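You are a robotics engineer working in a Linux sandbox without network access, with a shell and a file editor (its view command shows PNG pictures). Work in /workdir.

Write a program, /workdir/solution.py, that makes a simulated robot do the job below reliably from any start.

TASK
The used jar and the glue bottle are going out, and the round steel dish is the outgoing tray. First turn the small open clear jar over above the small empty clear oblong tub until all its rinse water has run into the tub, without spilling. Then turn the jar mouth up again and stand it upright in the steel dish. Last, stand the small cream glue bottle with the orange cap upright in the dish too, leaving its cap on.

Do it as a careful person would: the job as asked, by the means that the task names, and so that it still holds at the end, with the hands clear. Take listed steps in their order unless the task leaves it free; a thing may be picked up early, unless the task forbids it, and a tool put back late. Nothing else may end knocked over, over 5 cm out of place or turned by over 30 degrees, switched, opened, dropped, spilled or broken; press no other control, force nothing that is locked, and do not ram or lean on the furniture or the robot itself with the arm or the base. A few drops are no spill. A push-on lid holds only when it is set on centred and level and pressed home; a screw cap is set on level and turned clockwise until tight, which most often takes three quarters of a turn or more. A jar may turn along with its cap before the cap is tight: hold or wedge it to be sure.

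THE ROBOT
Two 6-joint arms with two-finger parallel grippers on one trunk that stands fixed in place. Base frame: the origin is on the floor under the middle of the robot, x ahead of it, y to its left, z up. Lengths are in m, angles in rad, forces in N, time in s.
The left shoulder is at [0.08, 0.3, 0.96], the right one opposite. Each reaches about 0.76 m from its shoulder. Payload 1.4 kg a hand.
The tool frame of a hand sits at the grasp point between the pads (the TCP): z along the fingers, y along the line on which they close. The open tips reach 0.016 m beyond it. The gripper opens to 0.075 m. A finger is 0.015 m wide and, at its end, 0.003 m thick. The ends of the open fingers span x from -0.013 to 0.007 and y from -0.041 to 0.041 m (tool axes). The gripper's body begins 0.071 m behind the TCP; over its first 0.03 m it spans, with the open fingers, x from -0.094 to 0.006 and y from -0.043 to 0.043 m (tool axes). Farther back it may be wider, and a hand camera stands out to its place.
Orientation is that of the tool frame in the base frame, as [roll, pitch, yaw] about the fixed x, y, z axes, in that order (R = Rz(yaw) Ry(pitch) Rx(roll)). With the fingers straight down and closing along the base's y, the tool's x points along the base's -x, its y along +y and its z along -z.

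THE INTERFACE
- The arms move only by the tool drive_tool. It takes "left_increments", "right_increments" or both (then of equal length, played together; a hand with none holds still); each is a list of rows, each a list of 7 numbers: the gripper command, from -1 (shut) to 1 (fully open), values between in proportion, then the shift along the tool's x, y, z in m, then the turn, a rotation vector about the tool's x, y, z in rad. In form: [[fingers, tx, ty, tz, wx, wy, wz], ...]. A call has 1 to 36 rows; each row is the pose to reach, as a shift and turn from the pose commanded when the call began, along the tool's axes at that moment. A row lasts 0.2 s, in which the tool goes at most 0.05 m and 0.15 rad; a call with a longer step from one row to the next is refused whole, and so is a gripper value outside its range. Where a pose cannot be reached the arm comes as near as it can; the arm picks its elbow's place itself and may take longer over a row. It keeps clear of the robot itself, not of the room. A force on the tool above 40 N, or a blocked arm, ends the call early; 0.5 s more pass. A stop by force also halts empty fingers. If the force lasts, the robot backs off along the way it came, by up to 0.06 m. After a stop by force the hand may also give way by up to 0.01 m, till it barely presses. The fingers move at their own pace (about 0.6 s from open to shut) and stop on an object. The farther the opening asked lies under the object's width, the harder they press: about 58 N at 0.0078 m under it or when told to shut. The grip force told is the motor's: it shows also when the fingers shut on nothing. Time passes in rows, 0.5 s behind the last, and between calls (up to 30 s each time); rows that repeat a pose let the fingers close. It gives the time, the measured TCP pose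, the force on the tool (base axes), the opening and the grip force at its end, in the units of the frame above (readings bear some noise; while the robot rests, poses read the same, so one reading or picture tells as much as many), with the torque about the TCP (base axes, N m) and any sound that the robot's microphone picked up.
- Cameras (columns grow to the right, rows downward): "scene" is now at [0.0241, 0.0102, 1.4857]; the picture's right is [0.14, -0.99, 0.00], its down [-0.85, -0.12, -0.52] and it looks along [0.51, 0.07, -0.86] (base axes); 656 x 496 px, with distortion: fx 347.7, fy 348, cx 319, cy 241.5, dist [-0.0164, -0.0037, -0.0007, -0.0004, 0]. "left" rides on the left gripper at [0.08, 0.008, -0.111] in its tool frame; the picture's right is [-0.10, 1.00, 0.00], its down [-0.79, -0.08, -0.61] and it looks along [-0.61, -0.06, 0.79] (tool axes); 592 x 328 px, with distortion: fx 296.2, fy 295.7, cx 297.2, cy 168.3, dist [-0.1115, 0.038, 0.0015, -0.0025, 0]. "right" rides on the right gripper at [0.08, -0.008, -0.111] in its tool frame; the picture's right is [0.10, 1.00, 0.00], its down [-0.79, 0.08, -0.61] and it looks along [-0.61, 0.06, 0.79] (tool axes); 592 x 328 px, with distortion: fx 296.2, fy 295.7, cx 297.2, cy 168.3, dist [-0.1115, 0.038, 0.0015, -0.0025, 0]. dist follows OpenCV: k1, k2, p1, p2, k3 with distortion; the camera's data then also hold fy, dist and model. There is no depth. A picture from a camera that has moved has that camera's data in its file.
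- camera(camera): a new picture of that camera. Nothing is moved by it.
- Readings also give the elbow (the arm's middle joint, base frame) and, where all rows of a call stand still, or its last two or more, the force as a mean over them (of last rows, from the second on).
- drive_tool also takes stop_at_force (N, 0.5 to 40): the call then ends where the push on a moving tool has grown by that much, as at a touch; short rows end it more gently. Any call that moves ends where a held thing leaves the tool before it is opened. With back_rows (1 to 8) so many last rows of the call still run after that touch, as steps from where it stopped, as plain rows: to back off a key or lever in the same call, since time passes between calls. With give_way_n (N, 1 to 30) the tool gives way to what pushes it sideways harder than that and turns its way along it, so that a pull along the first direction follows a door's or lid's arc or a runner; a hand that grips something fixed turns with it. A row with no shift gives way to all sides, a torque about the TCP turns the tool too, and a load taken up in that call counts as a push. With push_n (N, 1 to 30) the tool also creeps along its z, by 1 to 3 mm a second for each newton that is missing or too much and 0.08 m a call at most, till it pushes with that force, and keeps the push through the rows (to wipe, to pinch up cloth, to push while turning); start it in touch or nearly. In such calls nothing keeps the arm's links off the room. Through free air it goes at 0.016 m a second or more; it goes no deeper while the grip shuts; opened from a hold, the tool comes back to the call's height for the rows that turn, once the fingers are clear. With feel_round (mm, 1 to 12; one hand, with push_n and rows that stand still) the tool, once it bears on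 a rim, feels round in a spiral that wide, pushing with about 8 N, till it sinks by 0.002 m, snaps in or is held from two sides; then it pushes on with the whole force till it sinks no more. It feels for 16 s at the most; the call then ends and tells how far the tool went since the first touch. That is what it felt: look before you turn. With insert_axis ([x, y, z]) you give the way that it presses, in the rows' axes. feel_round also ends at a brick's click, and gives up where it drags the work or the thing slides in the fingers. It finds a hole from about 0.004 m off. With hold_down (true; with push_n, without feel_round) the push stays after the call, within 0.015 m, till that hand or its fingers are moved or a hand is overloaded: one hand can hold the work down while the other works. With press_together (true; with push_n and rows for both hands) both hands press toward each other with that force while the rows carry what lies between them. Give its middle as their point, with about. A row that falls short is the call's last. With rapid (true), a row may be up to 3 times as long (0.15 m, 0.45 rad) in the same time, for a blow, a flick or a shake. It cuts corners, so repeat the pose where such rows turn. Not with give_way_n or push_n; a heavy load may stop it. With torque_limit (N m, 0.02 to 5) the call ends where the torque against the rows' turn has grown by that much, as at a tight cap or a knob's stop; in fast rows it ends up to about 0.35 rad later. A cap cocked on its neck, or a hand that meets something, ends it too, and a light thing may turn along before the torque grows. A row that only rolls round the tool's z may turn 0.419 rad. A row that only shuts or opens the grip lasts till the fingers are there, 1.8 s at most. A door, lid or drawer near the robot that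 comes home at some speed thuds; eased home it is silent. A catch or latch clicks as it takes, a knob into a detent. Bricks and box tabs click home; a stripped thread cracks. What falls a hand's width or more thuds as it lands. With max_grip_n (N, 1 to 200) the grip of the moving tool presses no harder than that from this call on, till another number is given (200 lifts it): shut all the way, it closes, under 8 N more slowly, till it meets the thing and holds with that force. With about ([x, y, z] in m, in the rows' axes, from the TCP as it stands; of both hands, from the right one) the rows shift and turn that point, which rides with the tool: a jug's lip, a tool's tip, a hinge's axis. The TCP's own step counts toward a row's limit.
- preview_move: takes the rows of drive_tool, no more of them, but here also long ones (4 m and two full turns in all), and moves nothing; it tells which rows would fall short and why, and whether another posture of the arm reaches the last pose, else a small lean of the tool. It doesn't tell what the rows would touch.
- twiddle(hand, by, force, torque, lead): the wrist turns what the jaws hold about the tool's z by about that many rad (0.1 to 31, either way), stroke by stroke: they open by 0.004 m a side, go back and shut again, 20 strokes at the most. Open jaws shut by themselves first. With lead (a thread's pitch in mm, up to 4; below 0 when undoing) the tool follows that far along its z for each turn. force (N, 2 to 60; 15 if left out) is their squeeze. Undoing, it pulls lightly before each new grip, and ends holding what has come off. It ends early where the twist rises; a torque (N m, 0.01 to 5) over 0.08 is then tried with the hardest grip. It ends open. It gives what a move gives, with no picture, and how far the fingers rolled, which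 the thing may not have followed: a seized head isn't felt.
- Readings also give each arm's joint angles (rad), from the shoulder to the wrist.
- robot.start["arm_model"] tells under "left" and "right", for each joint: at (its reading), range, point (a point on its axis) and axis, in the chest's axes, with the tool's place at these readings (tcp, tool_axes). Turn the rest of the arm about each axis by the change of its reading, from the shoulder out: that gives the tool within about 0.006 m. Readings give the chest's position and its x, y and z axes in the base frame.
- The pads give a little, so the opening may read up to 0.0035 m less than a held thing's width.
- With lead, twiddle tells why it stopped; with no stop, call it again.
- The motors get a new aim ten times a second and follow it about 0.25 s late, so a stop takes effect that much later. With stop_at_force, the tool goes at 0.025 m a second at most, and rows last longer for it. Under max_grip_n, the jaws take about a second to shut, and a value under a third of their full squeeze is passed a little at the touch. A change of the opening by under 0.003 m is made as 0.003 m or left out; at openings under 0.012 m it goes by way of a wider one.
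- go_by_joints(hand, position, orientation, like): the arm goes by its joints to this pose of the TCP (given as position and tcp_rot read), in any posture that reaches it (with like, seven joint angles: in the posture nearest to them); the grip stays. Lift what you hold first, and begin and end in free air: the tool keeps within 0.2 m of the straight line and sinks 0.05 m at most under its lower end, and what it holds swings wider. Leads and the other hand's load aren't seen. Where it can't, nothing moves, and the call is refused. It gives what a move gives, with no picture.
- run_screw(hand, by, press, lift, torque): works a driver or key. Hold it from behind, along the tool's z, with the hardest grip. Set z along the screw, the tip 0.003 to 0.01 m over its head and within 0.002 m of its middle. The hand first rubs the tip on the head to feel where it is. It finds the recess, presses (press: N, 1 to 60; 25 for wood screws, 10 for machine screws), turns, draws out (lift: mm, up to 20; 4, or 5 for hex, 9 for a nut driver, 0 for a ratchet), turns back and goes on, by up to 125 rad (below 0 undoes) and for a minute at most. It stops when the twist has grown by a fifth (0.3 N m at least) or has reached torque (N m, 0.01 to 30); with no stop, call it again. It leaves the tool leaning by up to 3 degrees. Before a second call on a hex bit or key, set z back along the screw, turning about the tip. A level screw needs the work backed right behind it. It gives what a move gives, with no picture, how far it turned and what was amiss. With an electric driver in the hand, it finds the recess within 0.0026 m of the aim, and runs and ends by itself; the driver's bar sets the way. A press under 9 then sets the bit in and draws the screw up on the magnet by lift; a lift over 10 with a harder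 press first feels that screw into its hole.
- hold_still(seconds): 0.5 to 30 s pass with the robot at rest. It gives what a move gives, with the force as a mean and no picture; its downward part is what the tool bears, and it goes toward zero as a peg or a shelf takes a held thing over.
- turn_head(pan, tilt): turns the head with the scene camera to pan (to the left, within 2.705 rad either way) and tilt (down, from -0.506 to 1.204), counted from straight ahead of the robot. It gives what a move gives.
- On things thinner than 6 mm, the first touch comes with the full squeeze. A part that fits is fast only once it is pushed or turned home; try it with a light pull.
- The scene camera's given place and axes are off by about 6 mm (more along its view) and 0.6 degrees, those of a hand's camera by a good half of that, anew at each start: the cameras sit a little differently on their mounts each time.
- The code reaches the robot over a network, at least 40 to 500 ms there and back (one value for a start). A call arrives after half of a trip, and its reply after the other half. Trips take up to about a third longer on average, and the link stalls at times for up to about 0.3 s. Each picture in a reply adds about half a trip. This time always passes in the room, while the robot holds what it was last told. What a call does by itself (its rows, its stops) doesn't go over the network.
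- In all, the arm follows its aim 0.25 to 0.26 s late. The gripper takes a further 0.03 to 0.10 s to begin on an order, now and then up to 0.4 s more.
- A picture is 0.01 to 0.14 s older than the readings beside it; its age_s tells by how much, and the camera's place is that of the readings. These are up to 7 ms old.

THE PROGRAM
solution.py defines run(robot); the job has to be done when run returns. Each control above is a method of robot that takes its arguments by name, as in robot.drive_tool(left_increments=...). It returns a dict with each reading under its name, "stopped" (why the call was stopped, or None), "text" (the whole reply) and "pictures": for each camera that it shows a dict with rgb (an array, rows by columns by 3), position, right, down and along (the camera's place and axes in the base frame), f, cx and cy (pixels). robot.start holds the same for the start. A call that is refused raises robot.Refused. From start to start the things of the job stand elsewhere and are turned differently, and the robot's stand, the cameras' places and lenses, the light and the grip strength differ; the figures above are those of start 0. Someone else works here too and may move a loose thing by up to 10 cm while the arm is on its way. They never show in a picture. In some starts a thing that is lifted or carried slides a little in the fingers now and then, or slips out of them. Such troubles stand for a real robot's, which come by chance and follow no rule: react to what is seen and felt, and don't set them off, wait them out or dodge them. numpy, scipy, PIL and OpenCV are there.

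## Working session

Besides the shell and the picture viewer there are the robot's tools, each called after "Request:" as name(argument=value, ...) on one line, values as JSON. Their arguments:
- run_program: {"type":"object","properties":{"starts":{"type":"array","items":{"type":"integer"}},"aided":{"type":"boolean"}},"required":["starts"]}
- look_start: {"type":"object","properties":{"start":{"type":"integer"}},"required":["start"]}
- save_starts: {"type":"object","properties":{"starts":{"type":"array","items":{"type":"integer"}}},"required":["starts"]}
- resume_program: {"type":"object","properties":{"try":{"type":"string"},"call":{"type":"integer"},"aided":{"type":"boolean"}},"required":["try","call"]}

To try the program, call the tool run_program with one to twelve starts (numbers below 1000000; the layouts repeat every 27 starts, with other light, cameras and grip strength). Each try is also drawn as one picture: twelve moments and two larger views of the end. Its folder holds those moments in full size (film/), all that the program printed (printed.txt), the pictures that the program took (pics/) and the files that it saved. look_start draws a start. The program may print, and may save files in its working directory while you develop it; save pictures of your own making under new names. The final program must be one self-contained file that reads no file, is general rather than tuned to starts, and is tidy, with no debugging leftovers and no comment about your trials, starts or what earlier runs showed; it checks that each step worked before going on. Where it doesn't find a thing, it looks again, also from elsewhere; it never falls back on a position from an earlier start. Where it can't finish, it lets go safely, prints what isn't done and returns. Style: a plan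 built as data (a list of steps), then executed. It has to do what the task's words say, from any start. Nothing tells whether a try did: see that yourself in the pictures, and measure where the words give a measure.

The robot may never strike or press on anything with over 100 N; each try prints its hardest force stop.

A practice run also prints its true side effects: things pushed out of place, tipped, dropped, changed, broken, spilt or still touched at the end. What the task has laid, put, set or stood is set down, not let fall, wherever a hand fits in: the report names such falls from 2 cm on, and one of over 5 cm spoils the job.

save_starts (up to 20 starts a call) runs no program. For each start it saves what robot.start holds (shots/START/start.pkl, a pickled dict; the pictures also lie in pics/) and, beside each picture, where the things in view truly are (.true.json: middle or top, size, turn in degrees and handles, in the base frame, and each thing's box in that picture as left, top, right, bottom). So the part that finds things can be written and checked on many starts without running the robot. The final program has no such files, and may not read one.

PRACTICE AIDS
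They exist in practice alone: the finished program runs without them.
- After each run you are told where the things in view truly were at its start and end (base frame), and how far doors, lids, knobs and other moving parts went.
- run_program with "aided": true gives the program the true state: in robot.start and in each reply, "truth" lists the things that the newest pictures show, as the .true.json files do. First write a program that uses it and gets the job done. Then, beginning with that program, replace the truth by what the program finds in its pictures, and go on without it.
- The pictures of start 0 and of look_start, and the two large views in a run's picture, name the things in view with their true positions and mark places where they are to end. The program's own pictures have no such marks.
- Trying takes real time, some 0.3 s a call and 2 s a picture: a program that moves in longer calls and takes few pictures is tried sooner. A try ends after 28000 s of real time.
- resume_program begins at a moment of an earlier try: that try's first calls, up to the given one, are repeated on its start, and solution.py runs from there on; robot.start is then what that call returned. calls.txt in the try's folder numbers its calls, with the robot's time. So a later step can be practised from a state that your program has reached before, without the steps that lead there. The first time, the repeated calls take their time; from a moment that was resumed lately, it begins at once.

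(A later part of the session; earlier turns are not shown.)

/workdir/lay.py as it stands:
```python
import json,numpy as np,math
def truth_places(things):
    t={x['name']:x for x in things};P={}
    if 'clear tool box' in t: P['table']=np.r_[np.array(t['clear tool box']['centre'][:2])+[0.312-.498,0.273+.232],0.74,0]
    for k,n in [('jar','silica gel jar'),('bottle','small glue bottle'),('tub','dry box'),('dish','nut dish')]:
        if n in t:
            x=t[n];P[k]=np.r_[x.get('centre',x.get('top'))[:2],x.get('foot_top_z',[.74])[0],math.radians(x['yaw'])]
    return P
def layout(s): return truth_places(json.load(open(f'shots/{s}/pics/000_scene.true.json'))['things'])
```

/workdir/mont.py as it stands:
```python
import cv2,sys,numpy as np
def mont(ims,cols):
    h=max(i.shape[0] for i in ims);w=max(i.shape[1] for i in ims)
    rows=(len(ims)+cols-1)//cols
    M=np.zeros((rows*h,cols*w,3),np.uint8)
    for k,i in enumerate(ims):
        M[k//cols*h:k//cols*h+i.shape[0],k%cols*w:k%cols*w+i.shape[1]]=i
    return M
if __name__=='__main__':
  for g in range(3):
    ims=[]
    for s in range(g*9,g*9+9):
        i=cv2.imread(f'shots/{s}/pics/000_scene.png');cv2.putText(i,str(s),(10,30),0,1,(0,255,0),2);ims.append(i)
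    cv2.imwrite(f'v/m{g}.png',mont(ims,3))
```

```bash
cd /workdir && cat src/c_see.py src/c_shapes.py
```

```text
# ---------------------------------------------------------------------------- matching shapes

class View:
    """A picture as two cues, log brightness and log red over blue, with its camera."""

    def __init__(self, picture):
        self.p = np.array(picture["position"], float)
        self.R = Rotation.from_matrix(np.c_[picture["right"], picture["down"], picture["along"]]).as_matrix()
        self.focal = np.array([picture["f"], picture.get("fy", picture["f"])])
        self.centre = np.array([picture["cx"], picture["cy"]])
        self.dist = picture.get("dist", np.zeros(5))
        rgb = cv2.GaussianBlur(picture["rgb"].astype(np.float32), (0, 0), 0.8) + 6
        self.cues = np.dstack([np.log(rgb.mean(2)), np.log(rgb[..., 0] / rgb[..., 2])])

    def placed(self, p, R):
        """The same picture with its camera at p, with axes R."""
        other = copy.copy(self)
        other.p, other.R = p, R
        return other

    def within(self, p, R):
        """The same view, told in the axes R at p."""
        return self.placed(R.T @ (self.p - p), R.T @ self.R)

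    def project(self, points):
        local = ((points - self.p) @ self.R).astype(np.float32)
        depth = np.maximum(local[..., 2], 1e-3)
        x, y = local[..., 0] / depth, local[..., 1] / depth
        k1, k2, p1, p2, k3 = map(float, self.dist)
        square = np.minimum(x * x + y * y, 2.5)
        bulge = 1 + square * (k1 + square * (k2 + square * k3))
        bent = [x * bulge + 2 * p1 * x * y + p2 * (square + 2 * x * x),
                y * bulge + 2 * p2 * x * y + p1 * (square + 2 * y * y)]
        return (np.stack(bent, -1) * self.focal + self.centre).astype(np.float32)

    def sample(self, points):
        """Cues at points (poses by points by 3); not a number where they are out of sight."""
        return cv2.remap(self.cues, self.project(points), None, cv2.INTER_LINEAR, borderValue=(math.nan, math.nan))

    def hide(self, centres, radii):
        """Blank out the hull of some balls."""
        around = heading(np.linspace(0, 2 * math.pi, 12, endpoint=False)) @ self.R.T
        rims = self.project(np.asarray(centres)[:, None] + np.reshape(radii, (-1, 1, 1)) * around)
        hull = cv2.convexHull(np.clip(rims, -3000, 3000).reshape(-1, 2).round().astype(np.int32))
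        cv2.fillConvexPoly(self.cues, hull, (math.nan, math.nan))

    def balance(self, corner):
        """Count the cues from the colour of the table top that begins at this corner."""
        x, y = np.meshgrid(np.linspace(0.02, 0.4, 20), np.linspace(-0.36, -0.02, 20))
        self.cues -= np.nanmedian(self.sample(corner[:3] + np.dstack([x, y, 0 * x])), (0, 1))


# Tests of an edge. Each takes a function that gives the cues some steps across the edge
# (outward) and along it, and rates every point of the edge from -1 to 1.

def soft(x):
    return x / (1 + np.abs(x))


def change(a, b):
    return soft(np.linalg.norm((a - b) / np.float32([0.15, 0.12]), axis=-1))


def contrast(at):
    return change(at(-1), at(1))


def sharp(at):
    return contrast(at) - change(at(0, -1), at(0, 1))


def cooler(at):
    return soft((at(1) - at(-1))[..., 1] / 0.06)


def warmer(at):
    return -cooler(at)


def lighter(at):
    return soft((at(-1) - at(1))[..., 0] / 0.15)


def stripe(cue, floor=-1.0):
    """The test for a thin line that stands out to both sides by this much brightness and warmth."""
    def test(at):
        middle, scale = at(0), np.float32(cue) / np.dot(cue, cue)
        return soft(np.maximum(np.minimum((middle - at(-1.3)) @ scale, (middle - at(1.3)) @ scale), floor))
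    return test


def patch(colour, tolerance):
    """The test for the rim of a patch with this brightness and warmth, counted from the table's."""
    def likeness(cues):
        return 1 / (1 + (((cues - np.float32(colour)) / np.float32(tolerance)) ** 2).sum(-1))
    return lambda at: likeness(at(-1)) - likeness(at(1))


def hoop(height, half, corner=None, count=32):
    """Points round a level circle or rounded rectangle, and their outward normals."""
    half = np.broadcast_to(half, 2)
    corner = half[0] if corner is None else corner
    normals = heading(np.linspace(0, 2 * math.pi, 720) + 1e-4)
    points = normals * corner + np.sign(normals) * np.r_[half - corner, 0] + UP * height
    along = np.r_[0, np.cumsum(np.linalg.norm(np.diff(points, axis=0), axis=1))]
    at = (np.arange(count) + 0.5) / count * along[-1]
    points, normals = ([np.interp(at, along, column) for column in part.T] for part in (points, normals))
    return np.transpose(points), unit(np.transpose(normals))


def line(start, end, normal, count=20):
    return np.linspace(start, end, count), np.tile(normal, (count, 1))


@dataclass
class Edge:
    """A line by which a thing shows, and the test for it. With a lower hoop as well, it is the
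    outline of the wall between the two; ends tells how much its top, sides and foot count."""
    test: callable
    upper: tuple
    lower: tuple = None
    ends: tuple = (1, 1, 1)
    weight: float = 1.0

    def seen_from(self, eyes):
        """Points, outward normals and weights, for eyes given in the thing's axes."""
        points, normals = self.upper
        if self.lower is None:
            return points, normals, np.full((len(eyes), len(points)), self.weight / len(points))
        lower, (top, sides, foot) = self.lower[0], self.ends
        facing = np.cross(np.cross(UP, normals), points - lower)
        front = eyes @ facing.T > (facing * points).sum(1)
        parts = [(np.where(front[..., None], lower, points), np.where(front[..., None], self.lower[1], normals),
                  np.where(front, foot, top))]
        turning = front.astype(int) - np.roll(front, 1, 1)
        steps = np.linspace(0.1, 0.9, 5)[:, None]
        for k in (turning.argmax(1), turning.argmin(1)):
            side = lower[k, None] + steps * (points - lower)[k, None]
            parts.append((side, np.broadcast_to(normals[k, None], side.shape),
                          np.repeat(front.any(1)[:, None] * sides, len(steps), 1)))
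        points, normals, weights = map(np.hstack, zip(*parts))
        return points, normals, self.weight * weights / np.maximum(weights.sum(1, keepdims=True), 1e-6)


def lattice(spread, step):
    """All rows within +- spread, no more than step apart."""
    ticks = [np.linspace(-s, s, 1 + 2 * math.ceil(s / (d + 1e-9))) for s, d in zip(spread, step)]
    return np.stack(np.meshgrid(*ticks), -1).reshape(-1, len(ticks))


@dataclass
class Sighting:
    foot: np.ndarray
    R: np.ndarray
    pose: np.ndarray
    score: float


@dataclass
class Shape:
    """The edges of a thing. A pose of it is the place of its foot, its yaw, and its lean
    about x and y; it leans about the point at the height of its plainest edge."""
    edges: list
    least: float        # the lowest score at which it counts as found
    pivot: float = 0.0

    def frames(self, poses):
        R = turn(0, poses[..., 4]) @ turn(1, poses[..., 5]) @ turn(2, poses[..., 3])
        return poses[..., :3] + self.pivot * (UP - R[..., 2]), R

    def match(self, view, poses, pixels):
        """For each pose, how well the picture shows the edges there, and what share of them is in sight."""
        feet, R = self.frames(poses)
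        eyes, back = ((view.p - feet)[:, None] @ R)[:, 0], np.swapaxes(R, 1, 2)
        total = seen = 0
        for edge in self.edges:
            points, normals, weights = edge.seen_from(eyes)
            points, normals = feet[:, None] + points @ back, normals @ back
            step = pixels / view.focal[0] * ((points - view.p) @ view.R[:, 2:])
            outward, onward = step * normals, step * np.cross(R[:, None, :, 2], normals)
            values = edge.test(lambda across, along=0: view.sample(points + across * outward + along * onward))
            total, seen = total + np.nansum(values * weights, 1), seen + (np.isfinite(values) * weights).sum(1)
        whole = sum(edge.weight for edge in self.edges)
        return total / np.maximum(np.sqrt(seen * whole), 0.5 * whole), seen / whole

    def locate(self, view, guess, spread, step, pixels=3.0):
        """Try poses in steps over guess +- spread, first the place and yaw, then the lean at the
        best spots, and refine those by sampling. Gives the best sighting, or None if it is too faint."""
        rng, step = np.random.default_rng(0), np.asarray(step, float)
        leaning = np.arange(6) > 3
        spots, leans = guess + lattice(spread * ~leaning, step), lattice(spread * leaning, step)
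        scale = np.add(spread, 1.5 * step) + 1e-9

        def rate(poses, width):
            return self.match(view, poses, width)[0] - 0.02 * (((poses - guess) / scale) ** 2)[:, [2, 4, 5]].sum(1)

        scores = np.concatenate([rate(part, pixels) for part in np.array_split(spots, len(spots) // 2000 + 1)])
        found = []
        for _ in range(4):
            pose, scatter = spots[scores.argmax()], np.diag(step)
            scores[(np.abs(spots - pose) <= 1.5 * step).all(1)] -= 1
            pose = pose + leans[rate(pose + leans, pixels).argmax()]
            for width in np.maximum(pixels * 0.85 ** np.arange(10), 1.3):
                poses = pose + rng.normal(size=(200, len(scatter))) @ scatter
                best = poses[np.argsort(-rate(poses, width))[:24]]
                scatter = np.vstack([(best - pose) * 0.21, np.diag(step) * 0.04])
                pose = best.mean(0)
            found.append((rate(pose[None], 1.5)[0], pose))
        score, pose = max(found, key=lambda pair: pair[0])
        return Sighting(*self.frames(pose), pose, score) if score >= self.least else None


# ---------------------------------------------------------------------------- how the things look

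TUB_RIM = hoop(TUB_HEIGHT - 0.002, TUB_HALF, TUB_CORNER, 48)
TUB_FOOT = hoop(0.002, (0.069, 0.034), 0.012, 48)
DISH_RIM = hoop(DISH_HEIGHT, DISH_RADIUS, count=48)
DISH_FLOOR = hoop(DISH_FLOOR_Z - TABLE_Z, DISH_FLOOR_RADIUS, count=48)
CAP_TOP, CAP_FOOT = hoop(BOTTLE_HEIGHT, CAP_RADIUS), hoop(0.091, CAP_RADIUS)
BOTTLE_WALL = hoop(0.08, BOTTLE_RADIUS), hoop(0.002, BOTTLE_RADIUS)
WATER_LINE = Edge(stripe((0, -0.06), floor=0), hoop(0.006, 0.0295))   # bluish, gone once the jar is empty
WATER = Shape([WATER_LINE], 0.17, RING_HEIGHT)

TABLE_CORNER = Shape([Edge(cooler, line((0.02, -0.007, 0), (0.5, -0.007, 0), (0, 1, 0))),
                      Edge(lighter, line((0.02, 0, 0), (0.5, 0, 0), (0, 1, 0))),
                      Edge(cooler, line((0.007, -0.02, 0), (0.007, -0.4, 0), (-1, 0, 0)), weight=2)], 0.55)
FROM_AFAR = {
    "dish": Shape([Edge(sharp, DISH_RIM), Edge(cooler, DISH_RIM), Edge(lighter, DISH_FLOOR),
                   Edge(patch((0, -0.38), (0.6, 0.12)), DISH_FLOOR)], 0.28),
    "jar": Shape([Edge(cooler, hoop(0.053, JAR_RADIUS), hoop(0.003, JAR_RADIUS), (0, 1, 1)),
                  Edge(cooler, hoop(RING_HEIGHT, 0.028), hoop(0.06, 0.028), (1, 0, 0), 0.5),
                  Edge(stripe((0.12, -0.03)), hoop(RING_HEIGHT, 0.0252), weight=1.5)], 0.27),
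    "bottle": Shape([Edge(patch((0.21, 0.18), (0.18, 0.09)), CAP_TOP, weight=2), Edge(lighter, CAP_TOP, weight=0.5),
                     Edge(warmer, CAP_TOP, CAP_FOOT, (1, 0.5, 1), 0.5),
                     Edge(patch((0, -0.08), (0.3, 0.06)), *BOTTLE_WALL, (0, 2, 0.5))], 0.21),
    "tub": Shape([Edge(cooler, TUB_RIM, TUB_FOOT), Edge(patch((0.1, -0.17), (0.3, 0.08)), TUB_RIM, TUB_FOOT)], 0.33),
}
CLOSE_UP = {
    "jar": Shape([Edge(sharp, hoop(RING_HEIGHT, NECK_RADIUS)), Edge(sharp, hoop(RING_HEIGHT, RING_RADIUS)),
                  WATER_LINE], 0.17, RING_HEIGHT),
    "bottle": Shape([Edge(sharp, CAP_TOP), Edge(warmer, CAP_TOP, CAP_FOOT),
                     Edge(sharp, *BOTTLE_WALL, (0, 2, 1))], 0.24, BOTTLE_HEIGHT),
    "dish": Shape([Edge(sharp, DISH_RIM), Edge(cooler, DISH_RIM, weight=0.5), Edge(sharp, DISH_FLOOR)],
                  0.17, DISH_HEIGHT),
    "tub": Shape([Edge(cooler, TUB_RIM, TUB_FOOT), Edge(sharp, TUB_RIM), Edge(sharp, TUB_FOOT, weight=0.5)],
                 0.19, TUB_HEIGHT),
}

# A finger's outline for the hand camera, in tool axes, with y counted from its inner face.
FINGER_BACK = np.array([(0.007, 0.003, 0.011), (0.006, 0.0068, -0.007), (0.006, 0.023, -0.047)])
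FINGER_FACE = np.array([(-0.0084, 0, 0.0135), (-0.0375, 0, -0.030)])
FINGER_ENDS = np.array([(0.007, 0, 0.015), (0.006, 0.024, -0.07), (-0.06, 0, -0.06), (-0.06, 0.024, -0.07)])
RACK = np.array([(0.007, y, z) for y in (-0.06, 0.06) for z in (-0.065, -0.1)])


def finger(points, side, opening):
    return (points + (0, opening / 2, 0)) * (1, side, 1)


OPEN_FINGERS = Shape([Edge(contrast, line(*finger(ends, side, MAX_OPENING), (0, side * way, 0), 12))
                      for ends, way in ((FINGER_BACK[:2], 1), (FINGER_BACK[1:], 1), (FINGER_FACE, -1))
                      for side in (-1, 1)], 0.5)
```

```bash
cd /workdir && cat src/c_eyes.py src/d_hand.py src/e_plan.py
```

```text
class Eyes:
    """Finds the things on the table, and measures them with the hand camera.
    A place is the middle of a thing's foot and its yaw."""

    def __init__(self, robot, hand):
        self.robot, self.hand = robot, hand
        self.mount = View(robot.start["pictures"]["left"]).within(hand.p, hand.R)
        fingers = OPEN_FINGERS.locate(self.mount, np.zeros(6), (0.008,) * 3 + (0,) * 3, (0.002,) * 3 + (0,) * 3)
        self.lens = self.mount.p - (fingers.foot if fingers else 0)    # where the fingers show the camera to sit
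        self.picture = self.mount   # the latest one of the hand camera, in tool axes
        self.twist = np.eye(3)      # turns the tool's axes as read into its true ones

    def from_hand(self, p, R):
        return self.picture.placed(p + R @ self.picture.p, R @ self.picture.R)

    def look(self, load):
        """Take a hand picture, see how the load sits in it, and blank out the fingers and the load."""
        view = View(self.robot.camera(camera="left")["pictures"]["left"])
        self.hand.R = view.R @ self.mount.R.T
        self.hand.p = view.p - self.hand.R @ self.mount.p
        self.picture = view.placed(self.lens, self.mount.R)
        if load:
            self.check_load(load)
        for side in (-1, 1):
            self.picture.hide(finger(np.vstack([FINGER_BACK, FINGER_FACE, FINGER_ENDS]), side, self.hand.width), 0.002)
        self.picture.hide(RACK, 0.002)
        if load and load.name == "jar":
            ring = load.foot + hoop(RING_HEIGHT, 0.0255, count=16)[0] @ load.axes().T
            for piece in zip(ring, np.roll(ring, 1, 0)):
                self.picture.hide(piece, 0.004)
        elif load:
            self.picture.hide(load.foot + np.outer((0.008, 0.105), load.axis), BOTTLE_RADIUS + 0.003)

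    def check_load(self, load):
        """Follow a slide in the fingers. Without its water line the jar shows only its ring;
        then its foot is taken to have moved along its axis alone."""
        view = self.picture.within(load.foot, load.axes())
        found = CLOSE_UP[load.name].locate(view, np.zeros(6), (0.009, 0.003, 0.024, 0, rad(3), rad(6)),
                                           (0.0015, 0.0015, 0.004, 0, rad(1.5), rad(1.5)))
        if found is None:
            return
        foot, axis = found.foot, found.R[:, 2]
        if load.name == "jar":
            load.wet = WATER.match(view, found.pose[None], 1.5)[0][0] > WATER.least
            if not load.wet:
                ring = foot + RING_HEIGHT * axis
                foot = UP * (ring[2] - RING_HEIGHT)
                axis = unit(ring - foot)
        load.foot, load.axis = load.foot + load.axes() @ foot, load.axes() @ axis

    def share_seen(self, name, place, points, R):
        """What share of a thing the hand camera would see from each of these tool points."""
        poses = np.tile(np.r_[place, 0, 0], (len(points), 1))
        poses[:, :3] -= points
        return CLOSE_UP[name].match(self.from_hand(np.zeros(3), R), poses, 3)[1]

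    def measure(self, name, place, reach, lean):
        """The place of a thing within reach of the given one, as the latest hand picture has it,
        or None. As the thing stands upright, the lean that it seems to have is the tool's twist."""
        shape, view = CLOSE_UP[name], self.from_hand(self.hand.p, self.twist @ self.hand.R)
        pace = 4.5 * np.linalg.norm(place[:3] + UP * shape.pivot - view.p) / view.focal[0]
        spin = rad(3) * (name == "tub")
        found = shape.locate(view, np.r_[place, 0, 0], (reach, reach, min(reach, 0.024), 2 * spin, lean, lean),
                             (pace, pace, min(3 * pace, reach / 2), spin, lean / 4, lean / 4))
        if found is None:
            return None
        level = uprighting(found.R[:, 2])
        self.twist = level @ self.twist
        return np.r_[self.hand.p + level @ (found.foot - self.hand.p), found.pose[3]]

    def from_head(self, load):
        """A head picture with the arm blanked out."""
        view = View(self.robot.camera(camera="scene")["pictures"]["scene"])
        arm, hand = self.hand.arm, self.hand
        q = arm.posture(hand.p, hand.R)
        joints = [arm.base + UP * 0.06, *arm.chain(q), hand.p - 0.11 * hand.R[:, 2]]
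        for link in zip(joints, joints[1:]):
            view.hide(link, 0.05)
        for ball in np.vstack([hand_balls(hand.width)] + ([load.balls()] if load else [])):
            view.hide([hand.p + hand.R @ ball[:3]], ball[3] + 0.015)
        return view

    def survey(self, view, places, names):
        """Bring the places of these things up to date. One whose place is hidden keeps it;
        one that has left its place is sought on the whole table, and forgotten if it is not found."""
        if "table" not in places:
            corner = TABLE_CORNER.locate(view, np.r_[0.31, 0.25, TABLE_Z, 0, 0, 0], (0.15, 0.15, 0, 0, 0, 0),
                                         (0.006, 0.006, 0, 0, 0, 0), 2.5)
            if corner is None:
                return
            places["table"] = np.r_[corner.foot + (0.004, -0.003, 0), 0]
        corner = places["table"][:3]
        view.balance(corner)
        view.hide(corner + [(0.34, -0.095, 0.01), (0.39, -0.095, 0.01)], 0.025)    # the orange nozzle pack
        for name, shape in FROM_AFAR.items():
            if name in names:
                step = np.array((0.009, 0.009, 0, rad(11), 0, 0) if name == "tub" else (0.005, 0.005, 0, 0, 0, 0))
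                found = None
                if name in places:
                    pose = np.r_[places[name], 0, 0]
                    if shape.match(view, pose[None], 2.5)[1][0] < 0.75:
                        continue
                    found = shape.locate(view, pose, step, step, 2.5)
                    del places[name]
                found = found or shape.locate(view, np.r_[corner + (0.22, -0.19, 0), 0, 0, 0],
                                              (0.22, 0.19, 0, rad(85) * (name == "tub"), 0, 0), step, 2.5)
                if found:
                    places[name] = found.pose[:4]
            if name in places and name != "tub":
                radius, height = {"dish": (0.066, 0.02), "jar": (0.028, 0.065), "bottle": (0.018, 0.1)}[name]
                view.hide(places[name][:3] + np.outer((0.015, height), UP), radius)


# ---------------------------------------------------------------------------- moving the hand

class Hand:
    """Drives the left hand in base axes and keeps track of the pose last commanded."""

    def __init__(self, robot):
        self.robot, self.arm = robot, Arm(robot.start)
        self.read(robot.start)
        self.aim, self.fingers = (self.p, self.R), 1.0

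    def read(self, reply):
        self.p = np.array(reply["left_position"])
        self.R = Rotation.from_euler("xyz", reply["left_tcp_rot"]).as_matrix()
        self.width = reply["left_grip_width"]

    def drive(self, poses, **options):
        """One row for each pose."""
        for first in range(0, len(poses), 36):
            batch, (p0, R0) = poses[first:first + 36], self.aim
            rows = [[self.fingers, *(R0.T @ (p - p0)).tolist(), *rotvec(R0.T @ R).tolist()] for p, R in batch]
            reply = self.robot.drive_tool(left_increments=rows, **options)
            self.read(reply)
            p, R = self.aim = batch[-1]
            astray = np.linalg.norm(p - self.p) > 0.045 or np.linalg.norm(rotvec(R.T @ self.R)) > rad(8)
            if reply["stopped"] or astray:
                self.aim = (self.p, self.R)
                raise Trouble(f"the arm did not arrive ({reply['stopped'] or 'it fell short'})")

    def follow(self, positions, rotations, speed=0.15, spin=0.6, dwell=0):
        """Go through closely spaced poses, easing in and out; speed in m/s, spin in rad/s."""
        positions = np.vstack([self.aim[0], positions])
        rotations = np.concatenate([[self.aim[1]], rotations])
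        shifts, turns = np.diff(positions, axis=0), rotvec(np.swapaxes(rotations[:-1], 1, 2) @ rotations[1:])
        seconds = np.maximum(np.linalg.norm(shifts, axis=1) / speed, np.linalg.norm(turns, axis=1) / spin)
        clock = np.r_[0, np.cumsum(seconds + 1e-6)]
        count = math.ceil(clock[-1] / 0.2) + 2
        ramp = np.minimum(np.minimum(np.arange(1, count + 1), np.arange(count, 0, -1)), 2.0)
        poses = []
        for at in np.interp(np.cumsum(ramp) / ramp.sum() * clock[-1], clock, np.arange(len(clock))):
            k = min(int(at), len(shifts) - 1)
            poses.append((positions[k] + (at - k) * shifts[k],
                          rotations[k] @ Rotation.from_rotvec((at - k) * turns[k]).as_matrix()))
        self.drive(poses + poses[-1:] * dwell)

    def shift(self, by, speed=0.06):
        """Move the commanded point. The arm's lag rides along, so the tool moves by as much."""
        self.follow([self.aim[0] + by], [self.aim[1]], speed)

    def reach(self, p, within=(0.002, 0.002, 0.004), speed=0.06):
        """Bring the measured tool point to p, making up for the soft joints."""
        for _ in range(4):
            miss = p - self.p
            if (np.abs(miss) < within).all() or np.linalg.norm(self.aim[0] - self.p) > 0.028:
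                return
            self.shift(miss, speed)

    def grip(self, opening, force=200.0):
        self.fingers = float(np.clip(2 * opening / MAX_OPENING - 1, -1, 1))
        self.drive([self.aim] * 2, max_grip_n=force)


# ---------------------------------------------------------------------------- choosing poses

@dataclass
class Kind:
    """How a thing is handled. A pitch over 90 degrees puts the hand camera above the thing."""
    radius: float
    height: float
    grip_height: float
    pitches: tuple
    release: float      # opening of the fingers when it is let go
    off_centre: float   # how far from the middle of the dish it is to stand


KINDS = {
    "jar": Kind(JAR_RADIUS, JAR_HEIGHT, 0.046, (rad(131),), MAX_OPENING, 0.021),
    "bottle": Kind(BOTTLE_RADIUS, BOTTLE_HEIGHT, 0.066, tuple(np.radians([125, 115, 105, 90, 75, 60])), 0.054, 0.037),
}
AZIMUTHS = np.radians(np.arange(-180.0, 180.0, 5.0))
JOINT_SLACK = rad(5)
FULL_TILT = rad(142)


@dataclass
class Load:
    """A thing in the fingers: the middle of its foot and its upward axis, in tool axes."""
    name: str
    foot: np.ndarray
    axis: np.ndarray

    def balls(self):
        kind = KINDS[self.name]
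        side = np.array([0.0, 1.0, 0.0])
        angles = np.linspace(0, 2 * math.pi, 8, endpoint=False)[:, None]
        around = np.cos(angles) * side + np.sin(angles) * np.cross(self.axis, side)
        balls = [(*(self.foot + h * self.axis), kind.radius)
                 for h in np.linspace(kind.radius, kind.height - kind.radius, 3)]
        for h, r in ((0.007, kind.radius - 0.006), (kind.height - 0.007, 0.6 * kind.radius)):
            balls += [(*point, 0.007) for point in self.foot + h * self.axis + r * around]
        return np.array(balls)


def best_stance(arm, p, pitch, opening, blocks, lift=0.10):
    """The tool axes with the given pitch that have the most room at point p and above it,
    and a merit: the gap in m, less a little for a joint near its limit."""
    R = tool_rotation(AZIMUTHS, pitch)
    low, high = arm.posture(p, R), arm.posture(p + lift * UP, R)
    slack = np.minimum(arm.slack(low), arm.slack(high))
    usable = np.flatnonzero(slack > JOINT_SLACK)
    if not len(usable):
        return -1.0, None
    balls = hand_balls(opening)
    gap = np.minimum(clearance(arm, low[usable], balls, blocks), clearance(arm, high[usable], balls, blocks))
    merit = 0.02 * np.tanh(gap / 0.02) + 0.001 * np.tanh(gap / 0.05) - 0.006 * np.exp(-slack[usable] / rad(8))
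    return merit.max(), R[usable[merit.argmax()]]


def dish_stance(arm, places, name, spot, pitch, grip_height):
    """The best stance for setting a thing down at a spot in the dish. The rim counts as a
    little lower than it is, since the fingers always pass close over it."""
    blocks = obstacles(places, without=(name, "dish"))
    blocks.append(drum(places["dish"], DISH_RADIUS, TABLE_Z + DISH_HEIGHT - 0.006, hole=DISH_RADIUS - 0.006))
    return best_stance(arm, np.r_[spot[:2], DISH_FLOOR_Z + grip_height], pitch, KINDS[name].release, blocks, 0.08)


def bottle_spot(places):
    """The middle of the room that the jar leaves on the dish's floor."""
    away = (places["dish"] - places["jar"])[:2]
    off = np.linalg.norm(away)
    along = np.clip((JAR_RADIUS - off + DISH_FLOOR_RADIUS) / 2, 0.03, DISH_FLOOR_RADIUS - BOTTLE_RADIUS - 0.002)
    return places["dish"][:2] + away / max(off, 1e-6) * along


def jar_side(arm, places, pitch, grip_height):
    """The way from the middle of the dish to the jar's spot that suits both set-downs best."""
    def merit(angle):
        spot = places["dish"][:2] + KINDS["jar"].off_centre * heading(angle)[:2]
        after = {**places, "jar": np.r_[spot, DISH_FLOOR_Z, 0]}
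        jar = dish_stance(arm, places, "jar", spot, pitch, grip_height)[0]
        bottle = max(dish_stance(arm, after, "bottle", bottle_spot(after), tilt, KINDS["bottle"].grip_height)[0]
                     - view_cost(tilt) for tilt in KINDS["bottle"].pitches)
        return min(jar, bottle) + 0.2 * (jar + bottle)
    return heading(max(AZIMUTHS[::3], key=merit))[:2]


def view_cost(pitch):
    """A small handicap for a pitch at which the hand camera sees the thing from the side."""
    return 0.005 * (1 - math.cos(rad(126) - pitch))


def route(arm, start, goal, balls, blocks, margin=0.03):
    """Postures from pose start to pose goal: straight up, across by the joints, straight down,
    no higher than it takes to keep the margin."""
    (p0, R0), (p1, R1) = start, goal
    steps = np.linspace(0, 1, 25)[:, None]
    best = (-math.inf, None)
    for level in min(p0[2], p1[2]) + np.arange(0, 0.2, 0.015):
        rise = arm.posture(p0 + steps[::3] * UP * max(level - p0[2], 0), R0)
        fall = arm.posture(p1 + steps[::-3] * UP * max(level - p1[2], 0), R1)
        across = rise[-1] + steps * (fall[0] - rise[-1])
        if arm.slack(fall).min() < 0 or arm.slack(rise).min() < min(0, arm.slack(rise[0])) - 1e-3:
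            continue
        gap = clearance(arm, across, balls, blocks).min()
        if gap > best[0] + 0.002:
            best = (gap, np.vstack([rise, across, fall]))
        if gap > margin:
            break
    if best[0] < 0.004:
        raise Trouble("no free way for the arm")
    return best[1]


def pour_path(arm, places, load, hand, side=1):
    """Tool poses that roll the jar from a safe lean to upside down while its lip stays over the
    middle of the tub, as low as is safe. side tells from which way the wrist rolls."""
    tub, blocks = places["tub"], obstacles(places, without=("jar",))
    balls = np.vstack([hand, load.balls()])
    bearing = math.atan2(*(tub[:2] - arm.base[:2])[::-1])
    last_pitch = math.pi - FULL_TILT - math.asin(-load.axis[2])
    s = np.linspace(0, 1, 31)
    heights = TABLE_Z + TUB_HEIGHT + np.arange(0.02, 0.17, 0.006)
    best = (math.inf, None)
    for swing in np.radians([0, -20, 20, -40]):
        for first_pitch in np.radians([50, 40, 30, 20]):
            R = tool_rotation(bearing + swing * (1 - s), first_pitch + (last_pitch - first_pitch) * s ** 1.3, 0.0,
                              side * rad(105) * np.maximum(1 - 1.2 * s, 0))
            axis = R @ load.axis
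            tilt = np.arccos(axis[:, 2])
            lip = R @ load.foot + JAR_HEIGHT * axis + NECK_RADIUS * unit(axis * axis[:, 2:] - UP)
            p = np.c_[tub[:2] - lip[:, :2] - 0.006 * axis[:, :2], -lip[:, 2]]
            q = arm.posture(p[:, None] + heights[:, None] * UP, R[:, None])
            fits = (arm.slack(q) > JOINT_SLACK) & (clearance(arm, q, balls, blocks) > 0.022)
            if not fits.any(1).all():
                continue
            height = np.pad(heights[fits.argmax(1)], 3, "edge")
            height = np.convolve(np.lib.stride_tricks.sliding_window_view(height, 3).max(1), np.ones(5) / 5, "valid")
            p[:, 2] += height
            slack = min(arm.slack(arm.posture(p, R)).min(), arm.slack(arm.posture(p[0] + 0.05 * UP, R[0])))
            flowing = (tilt > rad(75)) & (tilt < rad(120))
            cost = height[flowing].mean() + 0.02 * tilt[0] + 0.01 * abs(swing) + 0.03 * math.exp(-slack / rad(8))
            if slack > rad(3) and tilt[0] < rad(66) and cost < best[0]:
                best = (cost, (p, R, tilt))
    if best[1] is None:
        raise Trouble("the tub is out of reach for pouring")
    return best[1]
```

```bash
cd /workdir && cat src/f_aid.py src/z_rec.py; ls; ls runs | tail -40
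```

```text
# ---------------------------------------------------------------------------- the job
HOVER = 0.10

class Job:
    def __init__(self, robot):
        self.robot = robot
        self.hand, self.eyes = Hand(robot), Eyes(robot)
        self.arm, self.places, self.load = self.hand.arm, {}, None
        robot.state = lambda: dict(places={k: v.copy() for k, v in self.places.items()}, load=self.load and (self.load.name, self.load.foot, self.load.axis), aim=self.hand.aim)

    def balls(self):
        hand = hand_balls(self.hand.width)
        return hand if self.load is None else np.vstack([hand, self.load.balls()])

    def travel(self, p, R, **pace):
        blocks = obstacles(self.places, without=[self.load.name] if self.load else [])
        self.hand.follow(*self.arm.pose(route(self.arm, self.hand.aim, (p, R), self.balls(), blocks)), **pace)

    def survey(self):
        self.robot.turn_head(pan=0.2, tilt=1.0)
        self.eyes.look_round(self.places, 'survey')

    def come_down(self, goal, heights):
        level = 0
        for _ in range(9):
            p = goal(heights[level])
            off = np.linalg.norm((p - self.hand.p)[:2])
            if off > (0.03 if level == 0 else 0.015):
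                raise Trouble("it has been moved")
            if off < 0.005:
                level += 1
                if level == len(heights):
                    return p
            self.hand.reach(p + heights[level] * UP)
        raise Trouble("the hand does not settle")

    def pick(self, name):
        if self.load:
            return
        kind, places = KINDS[name], self.places
        self.hand.grip(MAX_OPENING)
        def merit(pitch):
            here, R = best_stance(self.arm, places[name][:3] + UP * kind.grip_height, pitch, MAX_OPENING, obstacles(places, [name]))
            if name == 'bottle':
                here = min(here, dish_stance(self.arm, places, name, bottle_spot(places), pitch, kind.grip_height)[0])
            return here - view_cost(pitch), pitch, R
        m, self.pitch, R = max(map(merit, kind.pitches), key=lambda x: x[0])
        print(name, 'merit', round(m, 4), 'pitch', round(math.degrees(self.pitch)))
        self.travel(places[name][:3] + UP * (kind.grip_height + HOVER), R)
        if name == 'jar' or True: self.eyes.look_round(places, f'{name} hover')
        self.come_down(lambda h: self.eyes.look_close(name, places, f'{name} {h}')[:3] + UP * kind.grip_height, (HOVER, 0.04, 0))
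        self.hand.grip(0, 45)
        print('width', self.hand.width)
        if abs(self.hand.width - 2 * kind.radius) > 0.006:
            self.hand.grip(MAX_OPENING)
            raise Trouble("missed")
        place = self.eyes.look_close(name, places, f'{name} gripped')
        self.load = Load(name, self.hand.R.T @ (place[:3] - self.hand.p), self.hand.R.T @ UP)
        self.hand.shift(UP * 0.09, 0.08)
        self.eyes.look_close('dish', places, f'{name} lifted')
        print('width', self.hand.width)

    def pour(self):
        self.pick('jar')
        self.eyes.look_round(self.places, 'before pour')
        for _ in range(3):
            tub = self.places['tub']
            p, R, tilt = pour_path(self.arm, self.places, self.load, hand_balls(self.hand.width))
            self.travel(p[0] + 0.03 * UP, R[0])
            self.eyes.look_round(self.places, 'pre-pour')
            self.eyes.look_close('tub', self.places, 'pre-pour')
            if np.linalg.norm((self.places['tub'] - tub)[:2]) < 0.008:
                break
        self.hand.reach(p[0], (0.003, 0.003, 0.005))
        lag = self.hand.aim[0] - self.hand.p
        print('lag', lag)
        k = np.searchsorted(tilt, rad(95))
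        self.hand.follow(p[:k] + lag, R[:k], spin=0.35)
        print('lag', self.hand.aim[0] - self.hand.p, np.degrees(rotvec(self.hand.aim[1] @ self.hand.R.T)))
        self.eyes.look_round(self.places, 'mid pour')
        self.eyes.look_close('tub', self.places, 'mid pour')
        self.hand.follow(p[k:] + lag, R[k:], spin=0.35, dwell=15)
        print('lag', self.hand.aim[0] - self.hand.p, np.degrees(rotvec(self.hand.aim[1] @ self.hand.R.T)))
        self.eyes.look_round(self.places, 'end pour')
        self.eyes.look_close('tub', self.places, 'end pour')
        self.hand.follow(p[::-1] + lag, R[::-1], spin=0.6)

    def stand(self, name):
        self.pick(name)
        kind, places = KINDS[name], self.places
        grip_height = -self.load.foot @ self.load.axis
        self.eyes.look_round(places, f'{name} before dish')
        if name == 'jar':
            off = kind.off_centre * jar_side(self.arm, places, self.pitch, grip_height)
        else:
            off = bottle_spot(places) - places['dish'][:2]
        m, R = dish_stance(self.arm, places, name, places['dish'][:2] + off, self.pitch, grip_height)
        R = Rotation.align_vectors([UP], [R @ self.load.axis])[0].as_matrix() @ R
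        self.travel(np.r_[places['dish'][:2] + off, DISH_FLOOR_Z + 0.10] - R @ self.load.foot, R)
        self.eyes.look_round(places, f'{name} dish hover')
        def goal(h):
            return np.r_[self.eyes.look_close('dish', places, f'{name} dish {h}')[:2] + off, DISH_FLOOR_Z] - self.hand.R @ self.load.foot
        p = self.come_down(goal, (0.10, 0.045, 0.012))
        for _ in range(7):
            z = self.hand.p[2]
            self.hand.shift(-0.004 * UP, 0.03)
            print('  down', round(self.hand.p[2] - p[2], 4), round(self.hand.aim[0][2] - p[2], 4))
            if self.hand.p[2] < p[2] + 0.006 and z - self.hand.p[2] < 0.0012 and self.hand.aim[0][2] < self.hand.p[2] - 0.004:
                break
        self.eyes.look_close('dish', places, f'{name} down')
        self.hand.grip(kind.release)
        self.load = None
        self.eyes.look_close(name, places, f'{name} released')
        self.hand.shift(UP * 0.11, 0.08)
        self.eyes.look_close(name, places, f'{name} left')

    def withdraw(self):
        self.travel(*self.home)
        self.eyes.look_round(self.places, 'end')

    def recover(self):
        self.hand.read(self.robot.hold_still(seconds=0.5))
        if self.load and abs(self.hand.width - 2 * KINDS[self.load.name].radius) > 0.006:
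            print('lost', self.hand.width)
            self.load = None
            self.hand.grip(MAX_OPENING)
        self.eyes.look_close('dish', self.places, 'trouble')
        self.hand.shift(UP * max(0.9 - self.hand.p[2], 0.01))
        self.eyes.look_close('dish', self.places, 'trouble up')
        self.eyes.look_round(self.places, 'trouble')


PLAN = [("find", Job.survey), ("pick jar", Job.pick, "jar"), ("pour", Job.pour), ("stand jar", Job.stand, "jar"),
        ("pick bottle", Job.pick, "bottle"), ("stand bottle", Job.stand, "bottle"), ("withdraw", Job.withdraw)]


def run(robot):
    job = Job(robot)
    job.home = (job.hand.p + UP * 0.08, job.hand.R)
    for what, action, *args in PLAN:
        for attempt in range(3):
            try:
                print('==', what, robot.calls)
                action(job, *args)
                break
            except Trouble as trouble:
                print('trouble:', trouble)
                job.recover()
        else:
            print('not done', what)
            return


import pickle as _pk, builtins as _bi
def print(*a, **k):
    with open('notes.txt', 'a') as f: _bi.print(*a, file=f)
class Rec:
    """practice recorder"""
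    def __init__(self, robot):
        self.r, self.start, self.Refused, self.n, self.tag, self.last, self.seen, self.calls = robot, robot.start, robot.Refused, 0, '', robot.start, {}, 0
        self.log = []
    def __getattr__(self, name):
        f = getattr(self.r, name)
        def call(**k):
            rep = f(**k); self.calls += 1
            for t in rep.get('truth', []):
                if t['name'] in ('silica gel jar', 'small glue bottle', 'dry box', 'nut dish'):
                    c = np.array(t.get('centre', t.get('top'))); o = self.seen.get(t['name'])
                    now = rep if 'left_position' in rep else self.last
                    held = now['left_grip_width'] < 0.07 and np.linalg.norm(c - now['left_position']) < 0.04
                    if o is not None and np.linalg.norm(c - o) > 0.0025 and not held: print('   * moved', t['name'], o, '->', c, 'tilt', t.get('tilt'), 'call', self.calls)
                    self.seen[t['name']] = c
            if 'left_position' in rep:
                self.last = rep
                self.log.append((self.calls, name, k, {a: b for a, b in rep.items() if a != 'pictures'}))
                if rep.get('stopped'): print('   * stopped', self.calls, rep['stopped'], '|', rep['text'][:200].replace('\n', ' '))
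                for line in rep['text'].split('\n'):
                    if 'sound' in line or 'heard' in line: print('   * ', self.calls, line[:200])
            if name == 'camera':
                self.n += 1
                _pk.dump({'pictures': rep['pictures'], 'truth': rep.get('truth'), 'tag': self.tag, 'call': self.calls, 'state': getattr(self, 'state', lambda: None)(),
                          'read': {a: b for a, b in self.last.items() if a not in ('pictures', 'truth', 'arm_model')}}, open(f"p{self.n:03d}_{k['camera']}.pkl", 'wb'))
            return rep
        return call
_run = run
def run(robot):
    np.set_printoptions(precision=4, suppress=True, linewidth=200)
    rec = Rec(robot)
    try: _run(rec)
    finally: _pk.dump((rec.log, {a: b for a, b in robot.start.items() if a != 'pictures'}), open('log.pkl', 'wb'))
__pycache__
build.sh
cam.py
crop.py
cues.py
cues2.py
drv.py
err.py
grid.py
inhand.py
k1.py
kin.py
lay.py
lg.py
ls_run.py
mont.py
ov.py
pics
probe1.py
probe2.py
probe3.py
runs
sheet.py
sheet2.py
shots
solution.py
src
start0
t1.py
t10.py
t11.py
t12.py
t13.py
t14.py
t2.py
t3.py
t4.py
t5.py
t6.py
t7.py
t8.py
t9.py
tab.py
tc.py
v
003_start0
004_start0
005_start4
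009_start1
009_start2
010_start10
010_start11
010_start12
010_start2
010_start3
010_start5
010_start6
010_start7
010_start8
010_start9
011_start10
011_start11
011_start2
011_start9
```

```bash
cd /workdir && cat t2.py t3.py tc.py; cat lg.py; ls runs/011_start2; cat runs/011_start2/notes.txt
```

```text
exec(''.join(open(f'src/{f}.py').read() for f in ['a_head','b_arm','e_plan']))
import pickle,glob,time,sys
from lay import *
np.set_printoptions(precision=3,suppress=True,linewidth=220)
st=pickle.load(open('shots/4/start.pkl','rb'));arm=Arm(st)
D=np.degrees
def az(R): return D(math.atan2(-R[0,1],R[1,1]))
for s in range(27):
    t0=time.time();P=layout(s);o=f'{s:2d}';K=KINDS['jar'];pj=K.pitches[0]
    m,R=best_stance(arm,P['jar'][:3]+UP*K.grip_height,pj,.075,obstacles(P,['jar']));o+=f' pick {m:.4f} {az(R):4.0f}'
    L=Load('jar',R.T@(-UP*K.grip_height),R.T@UP)
    for side in (1,-1):
      try:
        p,Rs,t=pour_path(arm,P,L,hand_balls(.063),side);lipz=(p+Rs@(L.foot+.088*L.axis))[:,2]-NECK_RADIUS*np.sin(t)-.801
        o+=f' | pour t0 {D(t[0]):.0f} h90 {np.interp(90,D(t),lipz):.3f} h115 {np.interp(115,D(t),lipz):.3f} end {lipz[-1]:.3f}'
      except Trouble: o+=' | no pour'
    e=jar_side(arm,P,pj,K.grip_height);spot=P['dish'][:2]+.021*e
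    m,R=dish_stance(arm,P,'jar',spot,pj,K.grip_height);o+=f' | side {D(math.atan2(e[1],e[0])):4.0f} {m:.4f} {az(R):4.0f}'
    P['jar']=np.r_[spot,.754,0];K=KINDS['bottle']
    res=[(min(best_stance(arm,P['bottle'][:3]+UP*K.grip_height,t,.075,obstacles(P,['bottle']))[0],dish_stance(arm,P,'bottle',bottle_spot(P),t,K.grip_height)[0])-view_cost(t),t) for t in K.pitches]
    m,t=max(res);o+=f' | bottle {m:.4f} {D(t):.0f} az {az(dish_stance(arm,P,"bottle",bottle_spot(P),t,K.grip_height)[1]):.0f}  {time.time()-t0:.1f}s'
    print(o)
exec(''.join(open(f'src/{f}.py').read() for f in ['a_head','b_arm','e_plan']))
import pickle,glob,time,sys
from lay import *
np.set_printoptions(precision=3,suppress=True,linewidth=220)
st=pickle.load(open('shots/4/start.pkl','rb'));arm=Arm(st)
D=np.degrees
def names(P,w):
    n=['chest']+list(FIXTURES)
    for k in P:
        if k in w or k=='table': continue
        n+= [k,k] if k=='jar' else [k]
    return n
def best(p,pitch,opening,P,w,az=AZIMUTHS):
    bl=obstacles(P,w);nm=names(P,w);keep=[i for i,n in enumerate(nm) if n!='table']
    R=tool_rotation(az,pitch);lo,hi=arm.posture(p,R),arm.posture(p+.08*UP,R)
    sl=np.minimum(arm.slack(lo),arm.slack(hi))
    G=np.array([np.minimum(clearance(arm,lo,hand_balls(opening),[bl[i]]),clearance(arm,hi,hand_balls(opening),[bl[i]])) for i in keep])
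    g=np.where(sl>rad(4),G.min(0),-1);k=g.argmax()
    return f'{g[k]*1000:3.0f} {nm[keep[G[:,k].argmin()]][:6]:6s} az{D(az[k]):4.0f} s{D(sl[k]):2.0f}'
for s in range(27):
    P=layout(s);o=f'{s:2d}'
    for t,h in ((120,.034),(125,.036)):
        o+=f' |{t} '+best(P['jar'][:3]+UP*h,rad(t),.075,P,['jar'],AZIMUTHS[36:])
        o+=' dish '+best(np.r_[P['dish'][:2],.754+h],rad(t),.075,P,['jar','dish'],AZIMUTHS[36:])
    o+=' |-dish '+best(np.r_[P['dish'][:2],.754+h],rad(120),.075,P,['jar','dish'],AZIMUTHS[:36])
    print(o)
exec(''.join(open(f'src/{f}.py').read() for f in ['a_head','b_arm','c_see','c_shapes']))
import pickle,sys,sheet2,glob,functools,time
from mont import mont
from lay import *
np.set_printoptions(precision=1,suppress=True,linewidth=220)
cv2.setNumThreads(1)
@functools.cache
def mount(s):
    st=pickle.load(open(f'shots/{s}/start.pkl','rb'))
    v=View(st['pictures']['left']).within(np.array(st['left_position']),Rotation.from_euler('xyz',st['left_tcp_rot']).as_matrix())
    return v.p,v.R,OPEN_FINGERS.locate(v,np.zeros(6),(.008,.008,.008,0,0,0),(.002,.002,.002,0,0,0)).foot
def handview(r,mask=True):
    s=int(r['file'].split('start')[1].split('/')[0]);mp,mR,e=mount(s)
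    v=View(r['pictures']['left']);R=v.R@mR.T;p=v.p-R@mp;v.p=v.p-R@e
    if mask:
        t=v.within(p,R);w=r['read']['left_grip_width']
        for side in(-1,1): t.hide(finger(np.vstack([FINGER_BACK,FINGER_FACE,FINGER_ENDS]),side,w),.002)
        t.hide(RACK,.002)
    return v,p,R
def draw(pic,v,items,box,sc,label):
    x0,y0,x1,y1=box;im=pic['rgb'][...,::-1].copy();im[np.isnan(v.cues[...,0])]//=3
    im=cv2.resize(cv2.convertScaleAbs(im[y0:y1,x0:x1],alpha=1.4),None,fx=sc,fy=sc,interpolation=cv2.INTER_CUBIC if sc>1 else cv2.INTER_AREA)
    for shape,a,col in items:
        if a is None: continue
        eye=((v.p-a.foot)@a.R)[None]
        for e in shape.edges:
            p,n,w=e.seen_from(eye);p=p.reshape(-1,3)[w[0]>0]
            for u in (v.project(a.foot+p@a.R.T)-(x0,y0)+.5)*sc-.5:
                if np.abs(u).max()<1e4: cv2.circle(im,tuple(np.round(u).astype(int).tolist()),1,col,-1)
    cv2.putText(im,label,(4,12),0,.4,(0,255,255),1);return im
def lean(a): return np.degrees(a.R[:2,2])
def measure(v,name,g,reach):
    shape=CLOSE_UP[name];shape.least=-1
    d=4.5*np.linalg.norm(g[:3]+UP*shape.pivot-v.p)/v.focal[0];sp=rad(3)*(name=='tub')
    return shape.locate(v,g,(reach,reach,min(reach,.018),2*sp,rad(6),rad(6)),(d,d,3*d,sp,rad(1.5),rad(1.5)))
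def one(r):
    v,p,R=handview(r);P=truth_places(r['truth'])
    if name not in P: return None
    g=np.r_[P[name],0,0];shape=CLOSE_UP[name]
    if name!='tub': g[3]=0
    if name=='dish': g[2]=.74
    ld=r['state']['load']
    if ld:
        c=p+R@(ld[1]+ld[2]*.07)
        if ld[0]=='jar':
            pts=c+hoop(0,.0255,count=16)[0]
            for pair in zip(pts,np.roll(pts,1,0)): v.hide(pair,.005)
        else: v.hide([p+R@(ld[1]+ld[2]*h) for h in (.008,.105)],.021)
    t0=time.time()
    a=measure(v,name,g,.03)
    t0=time.time()-t0
    b=measure(v,name,g+np.r_[R[:2,1]*.11,0,0,0,0],.03)
    seen=shape.match(v,g[None],2)[1][0]
    txt=f"{r['file'][5:20]:16s}{r['tag']:18s}{str((a.foot-g[:3])*1000):22s} lean {str(lean(a)):12s} yaw {np.degrees(a.pose[3]-g[3]):.0f} sc {a.score:.2f} seen {seen:.2f} false {b.score if b else 0:.2f} t {t0:.1f}"
    return txt,draw(r['pictures']['left'],v,[(shape,a,(0,255,0))],box,sc,r['file'][9:17]+r['tag'])
if __name__=='__main__':
    from multiprocessing import Pool
    name=sys.argv[1];rs=sheet2.load(sum([sorted(glob.glob('runs/'+g)) for g in sys.argv[2].split(',')],[]),sys.argv[3].split(','))
    box=eval(sys.argv[4]);sc=float(sys.argv[5])
    out=[o for o in Pool(2).map(one,rs) if o]
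    for t,_ in out: print(t)
    cv2.imwrite('v/a.png',mont([o[1] for o in out][:int(sys.argv[7])],int(sys.argv[6])))
import sys,pickle,numpy as np
np.set_printoptions(precision=4,suppress=True,linewidth=220)
log,st=pickle.load(open(sys.argv[1]+'/log.pkl','rb'))
a,b=int(sys.argv[2]),int(sys.argv[3])
for c,n,k,r in log:
    if a<=c<=b:
        rows=k.get('left_increments',[[0]*7])
        print(c,n[:5],len(rows),np.round(rows[-1],4),f"t{r['time']} p{r['left_position']} rot{r['left_tcp_rot']} F{r['left_ft_force']} w{r['left_grip_width']} g{r['left_grasp_force']}",(r['stopped'] or '')[:30])
calls.txt
film
film.png
log.pkl
notes.txt
p001_scene.pkl
p002_scene.pkl
p003_left.pkl
p004_left.pkl
p005_left.pkl
p006_left.pkl
p007_left.pkl
pics
printed.txt
solution.py
== find 0
== pick jar 2
jar merit 0.0118 pitch 120
width 0.0622
width 0.0622
== carry 14
```

View /workdir/start0/pics/000_scene.png

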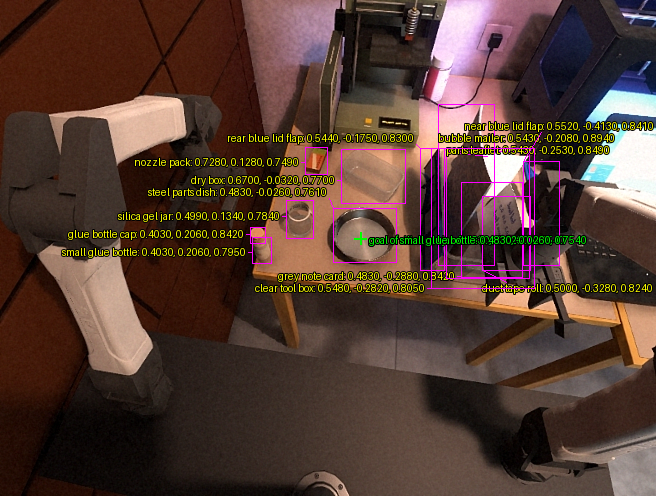

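```bash
cd /workdir && cat src/x_carry.py lay.py sheet2.py; cat runs/010_start2/notes.txt; cat runs/010_start2/printed.txt; tail -5 runs/010_start2/calls.txt
```

```text
def carry(job):
    h = job.hand
    for k in range(14):
        job.pick('jar')
        h.shift(np.array([0.0, 0.05 * (-1) ** k, 0.0]), 0.08)
KINDS['jar'].grip_height = 0.033; KINDS['jar'].pitches = (rad(120),)
PLAN = [("find", Job.survey), ("pick jar", Job.pick, "jar"), ("carry", carry)]
import json,numpy as np,math
def truth_places(things):
    t={x['name']:x for x in things};P={}
    if 'clear tool box' in t: P['table']=np.r_[np.array(t['clear tool box']['centre'][:2])+[0.312-.498,0.273+.232],0.74,0]
    for k,n in [('jar','silica gel jar'),('bottle','small glue bottle'),('tub','dry box'),('dish','nut dish')]:
        if n in t:
            x=t[n];P[k]=np.r_[x.get('centre',x.get('top'))[:2],x.get('foot_top_z',[.74])[0],math.radians(x['yaw'])]
    return P
def layout(s): return truth_places(json.load(open(f'shots/{s}/pics/000_scene.true.json'))['things'])
import sys,glob,pickle
from cam import *
from mont import mont
def load(runs,tags,cam='left'):
    out=[]
    for run in runs:
        for f in sorted(glob.glob(f'{run}/p[0-9]*_{cam}.pkl')):
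            r=pickle.load(open(f,'rb'));r['file']=f
            if tags is None or r.get('tag') in tags: out.append(r)
    return out
if __name__=='__main__':
    ims=[];sc=float(sys.argv[3]);cols=int(sys.argv[4])
    for run in sum([sorted(glob.glob('runs/'+g)) for g in sys.argv[1].split(',')],[]):
        rs=load([run],None,sys.argv[5] if len(sys.argv)>5 else 'left')
        for tag in sys.argv[2].split(','):
            x=[r for r in rs if r['tag']==tag]
            if not x: ims.append(np.zeros((10,10,3),np.uint8));continue
            n,p=list(x[-1]['pictures'].items())[0];im=p['rgb']
            if n=='scene': im=cv2.resize(im[110:330,150:547],(592,328),interpolation=cv2.INTER_CUBIC)
            im=cv2.resize(cv2.convertScaleAbs(im[...,::-1],alpha=1.3),None,fx=sc,fy=sc,interpolation=cv2.INTER_AREA)
            cv2.putText(im,x[-1]['file'][9:].replace('.pkl','')+' '+tag,(5,14),0,.45,(0,255,0),1);ims.append(im)
    cv2.imwrite('v/a.png',mont(ims,cols))
== find 0
== pick jar 2
jar merit 0.0175 pitch 131
width 0.0631
width 0.0631
== pour 15
lag [ 0.0043 -0.006   0.0056]
lag [ 0.0035 -0.0043  0.022 ] [-0.9813 -2.4469 -0.2946]
lag [-0.0011 -0.002   0.0044] [-0.4466 -0.9158 -0.049 ]
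== stand jar 27
  down 0.0091 0.0067
  down 0.0053 0.0027
  down 0.0013 -0.0013
  down 0.001 -0.0053
== pick bottle 46
bottle merit 0.0132 pitch 75
width 0.0324
width 0.0324
== stand bottle 59
  down 0.0113 0.0121
  down 0.0099 0.0081
  down 0.0058 0.0041
  down 0.0052 0.0001
== withdraw 83
81 113.9 s camera
82 116.7 s drive_tool
83 117.0 s camera
84 120.6 s drive_tool
85 120.8 s camera
```

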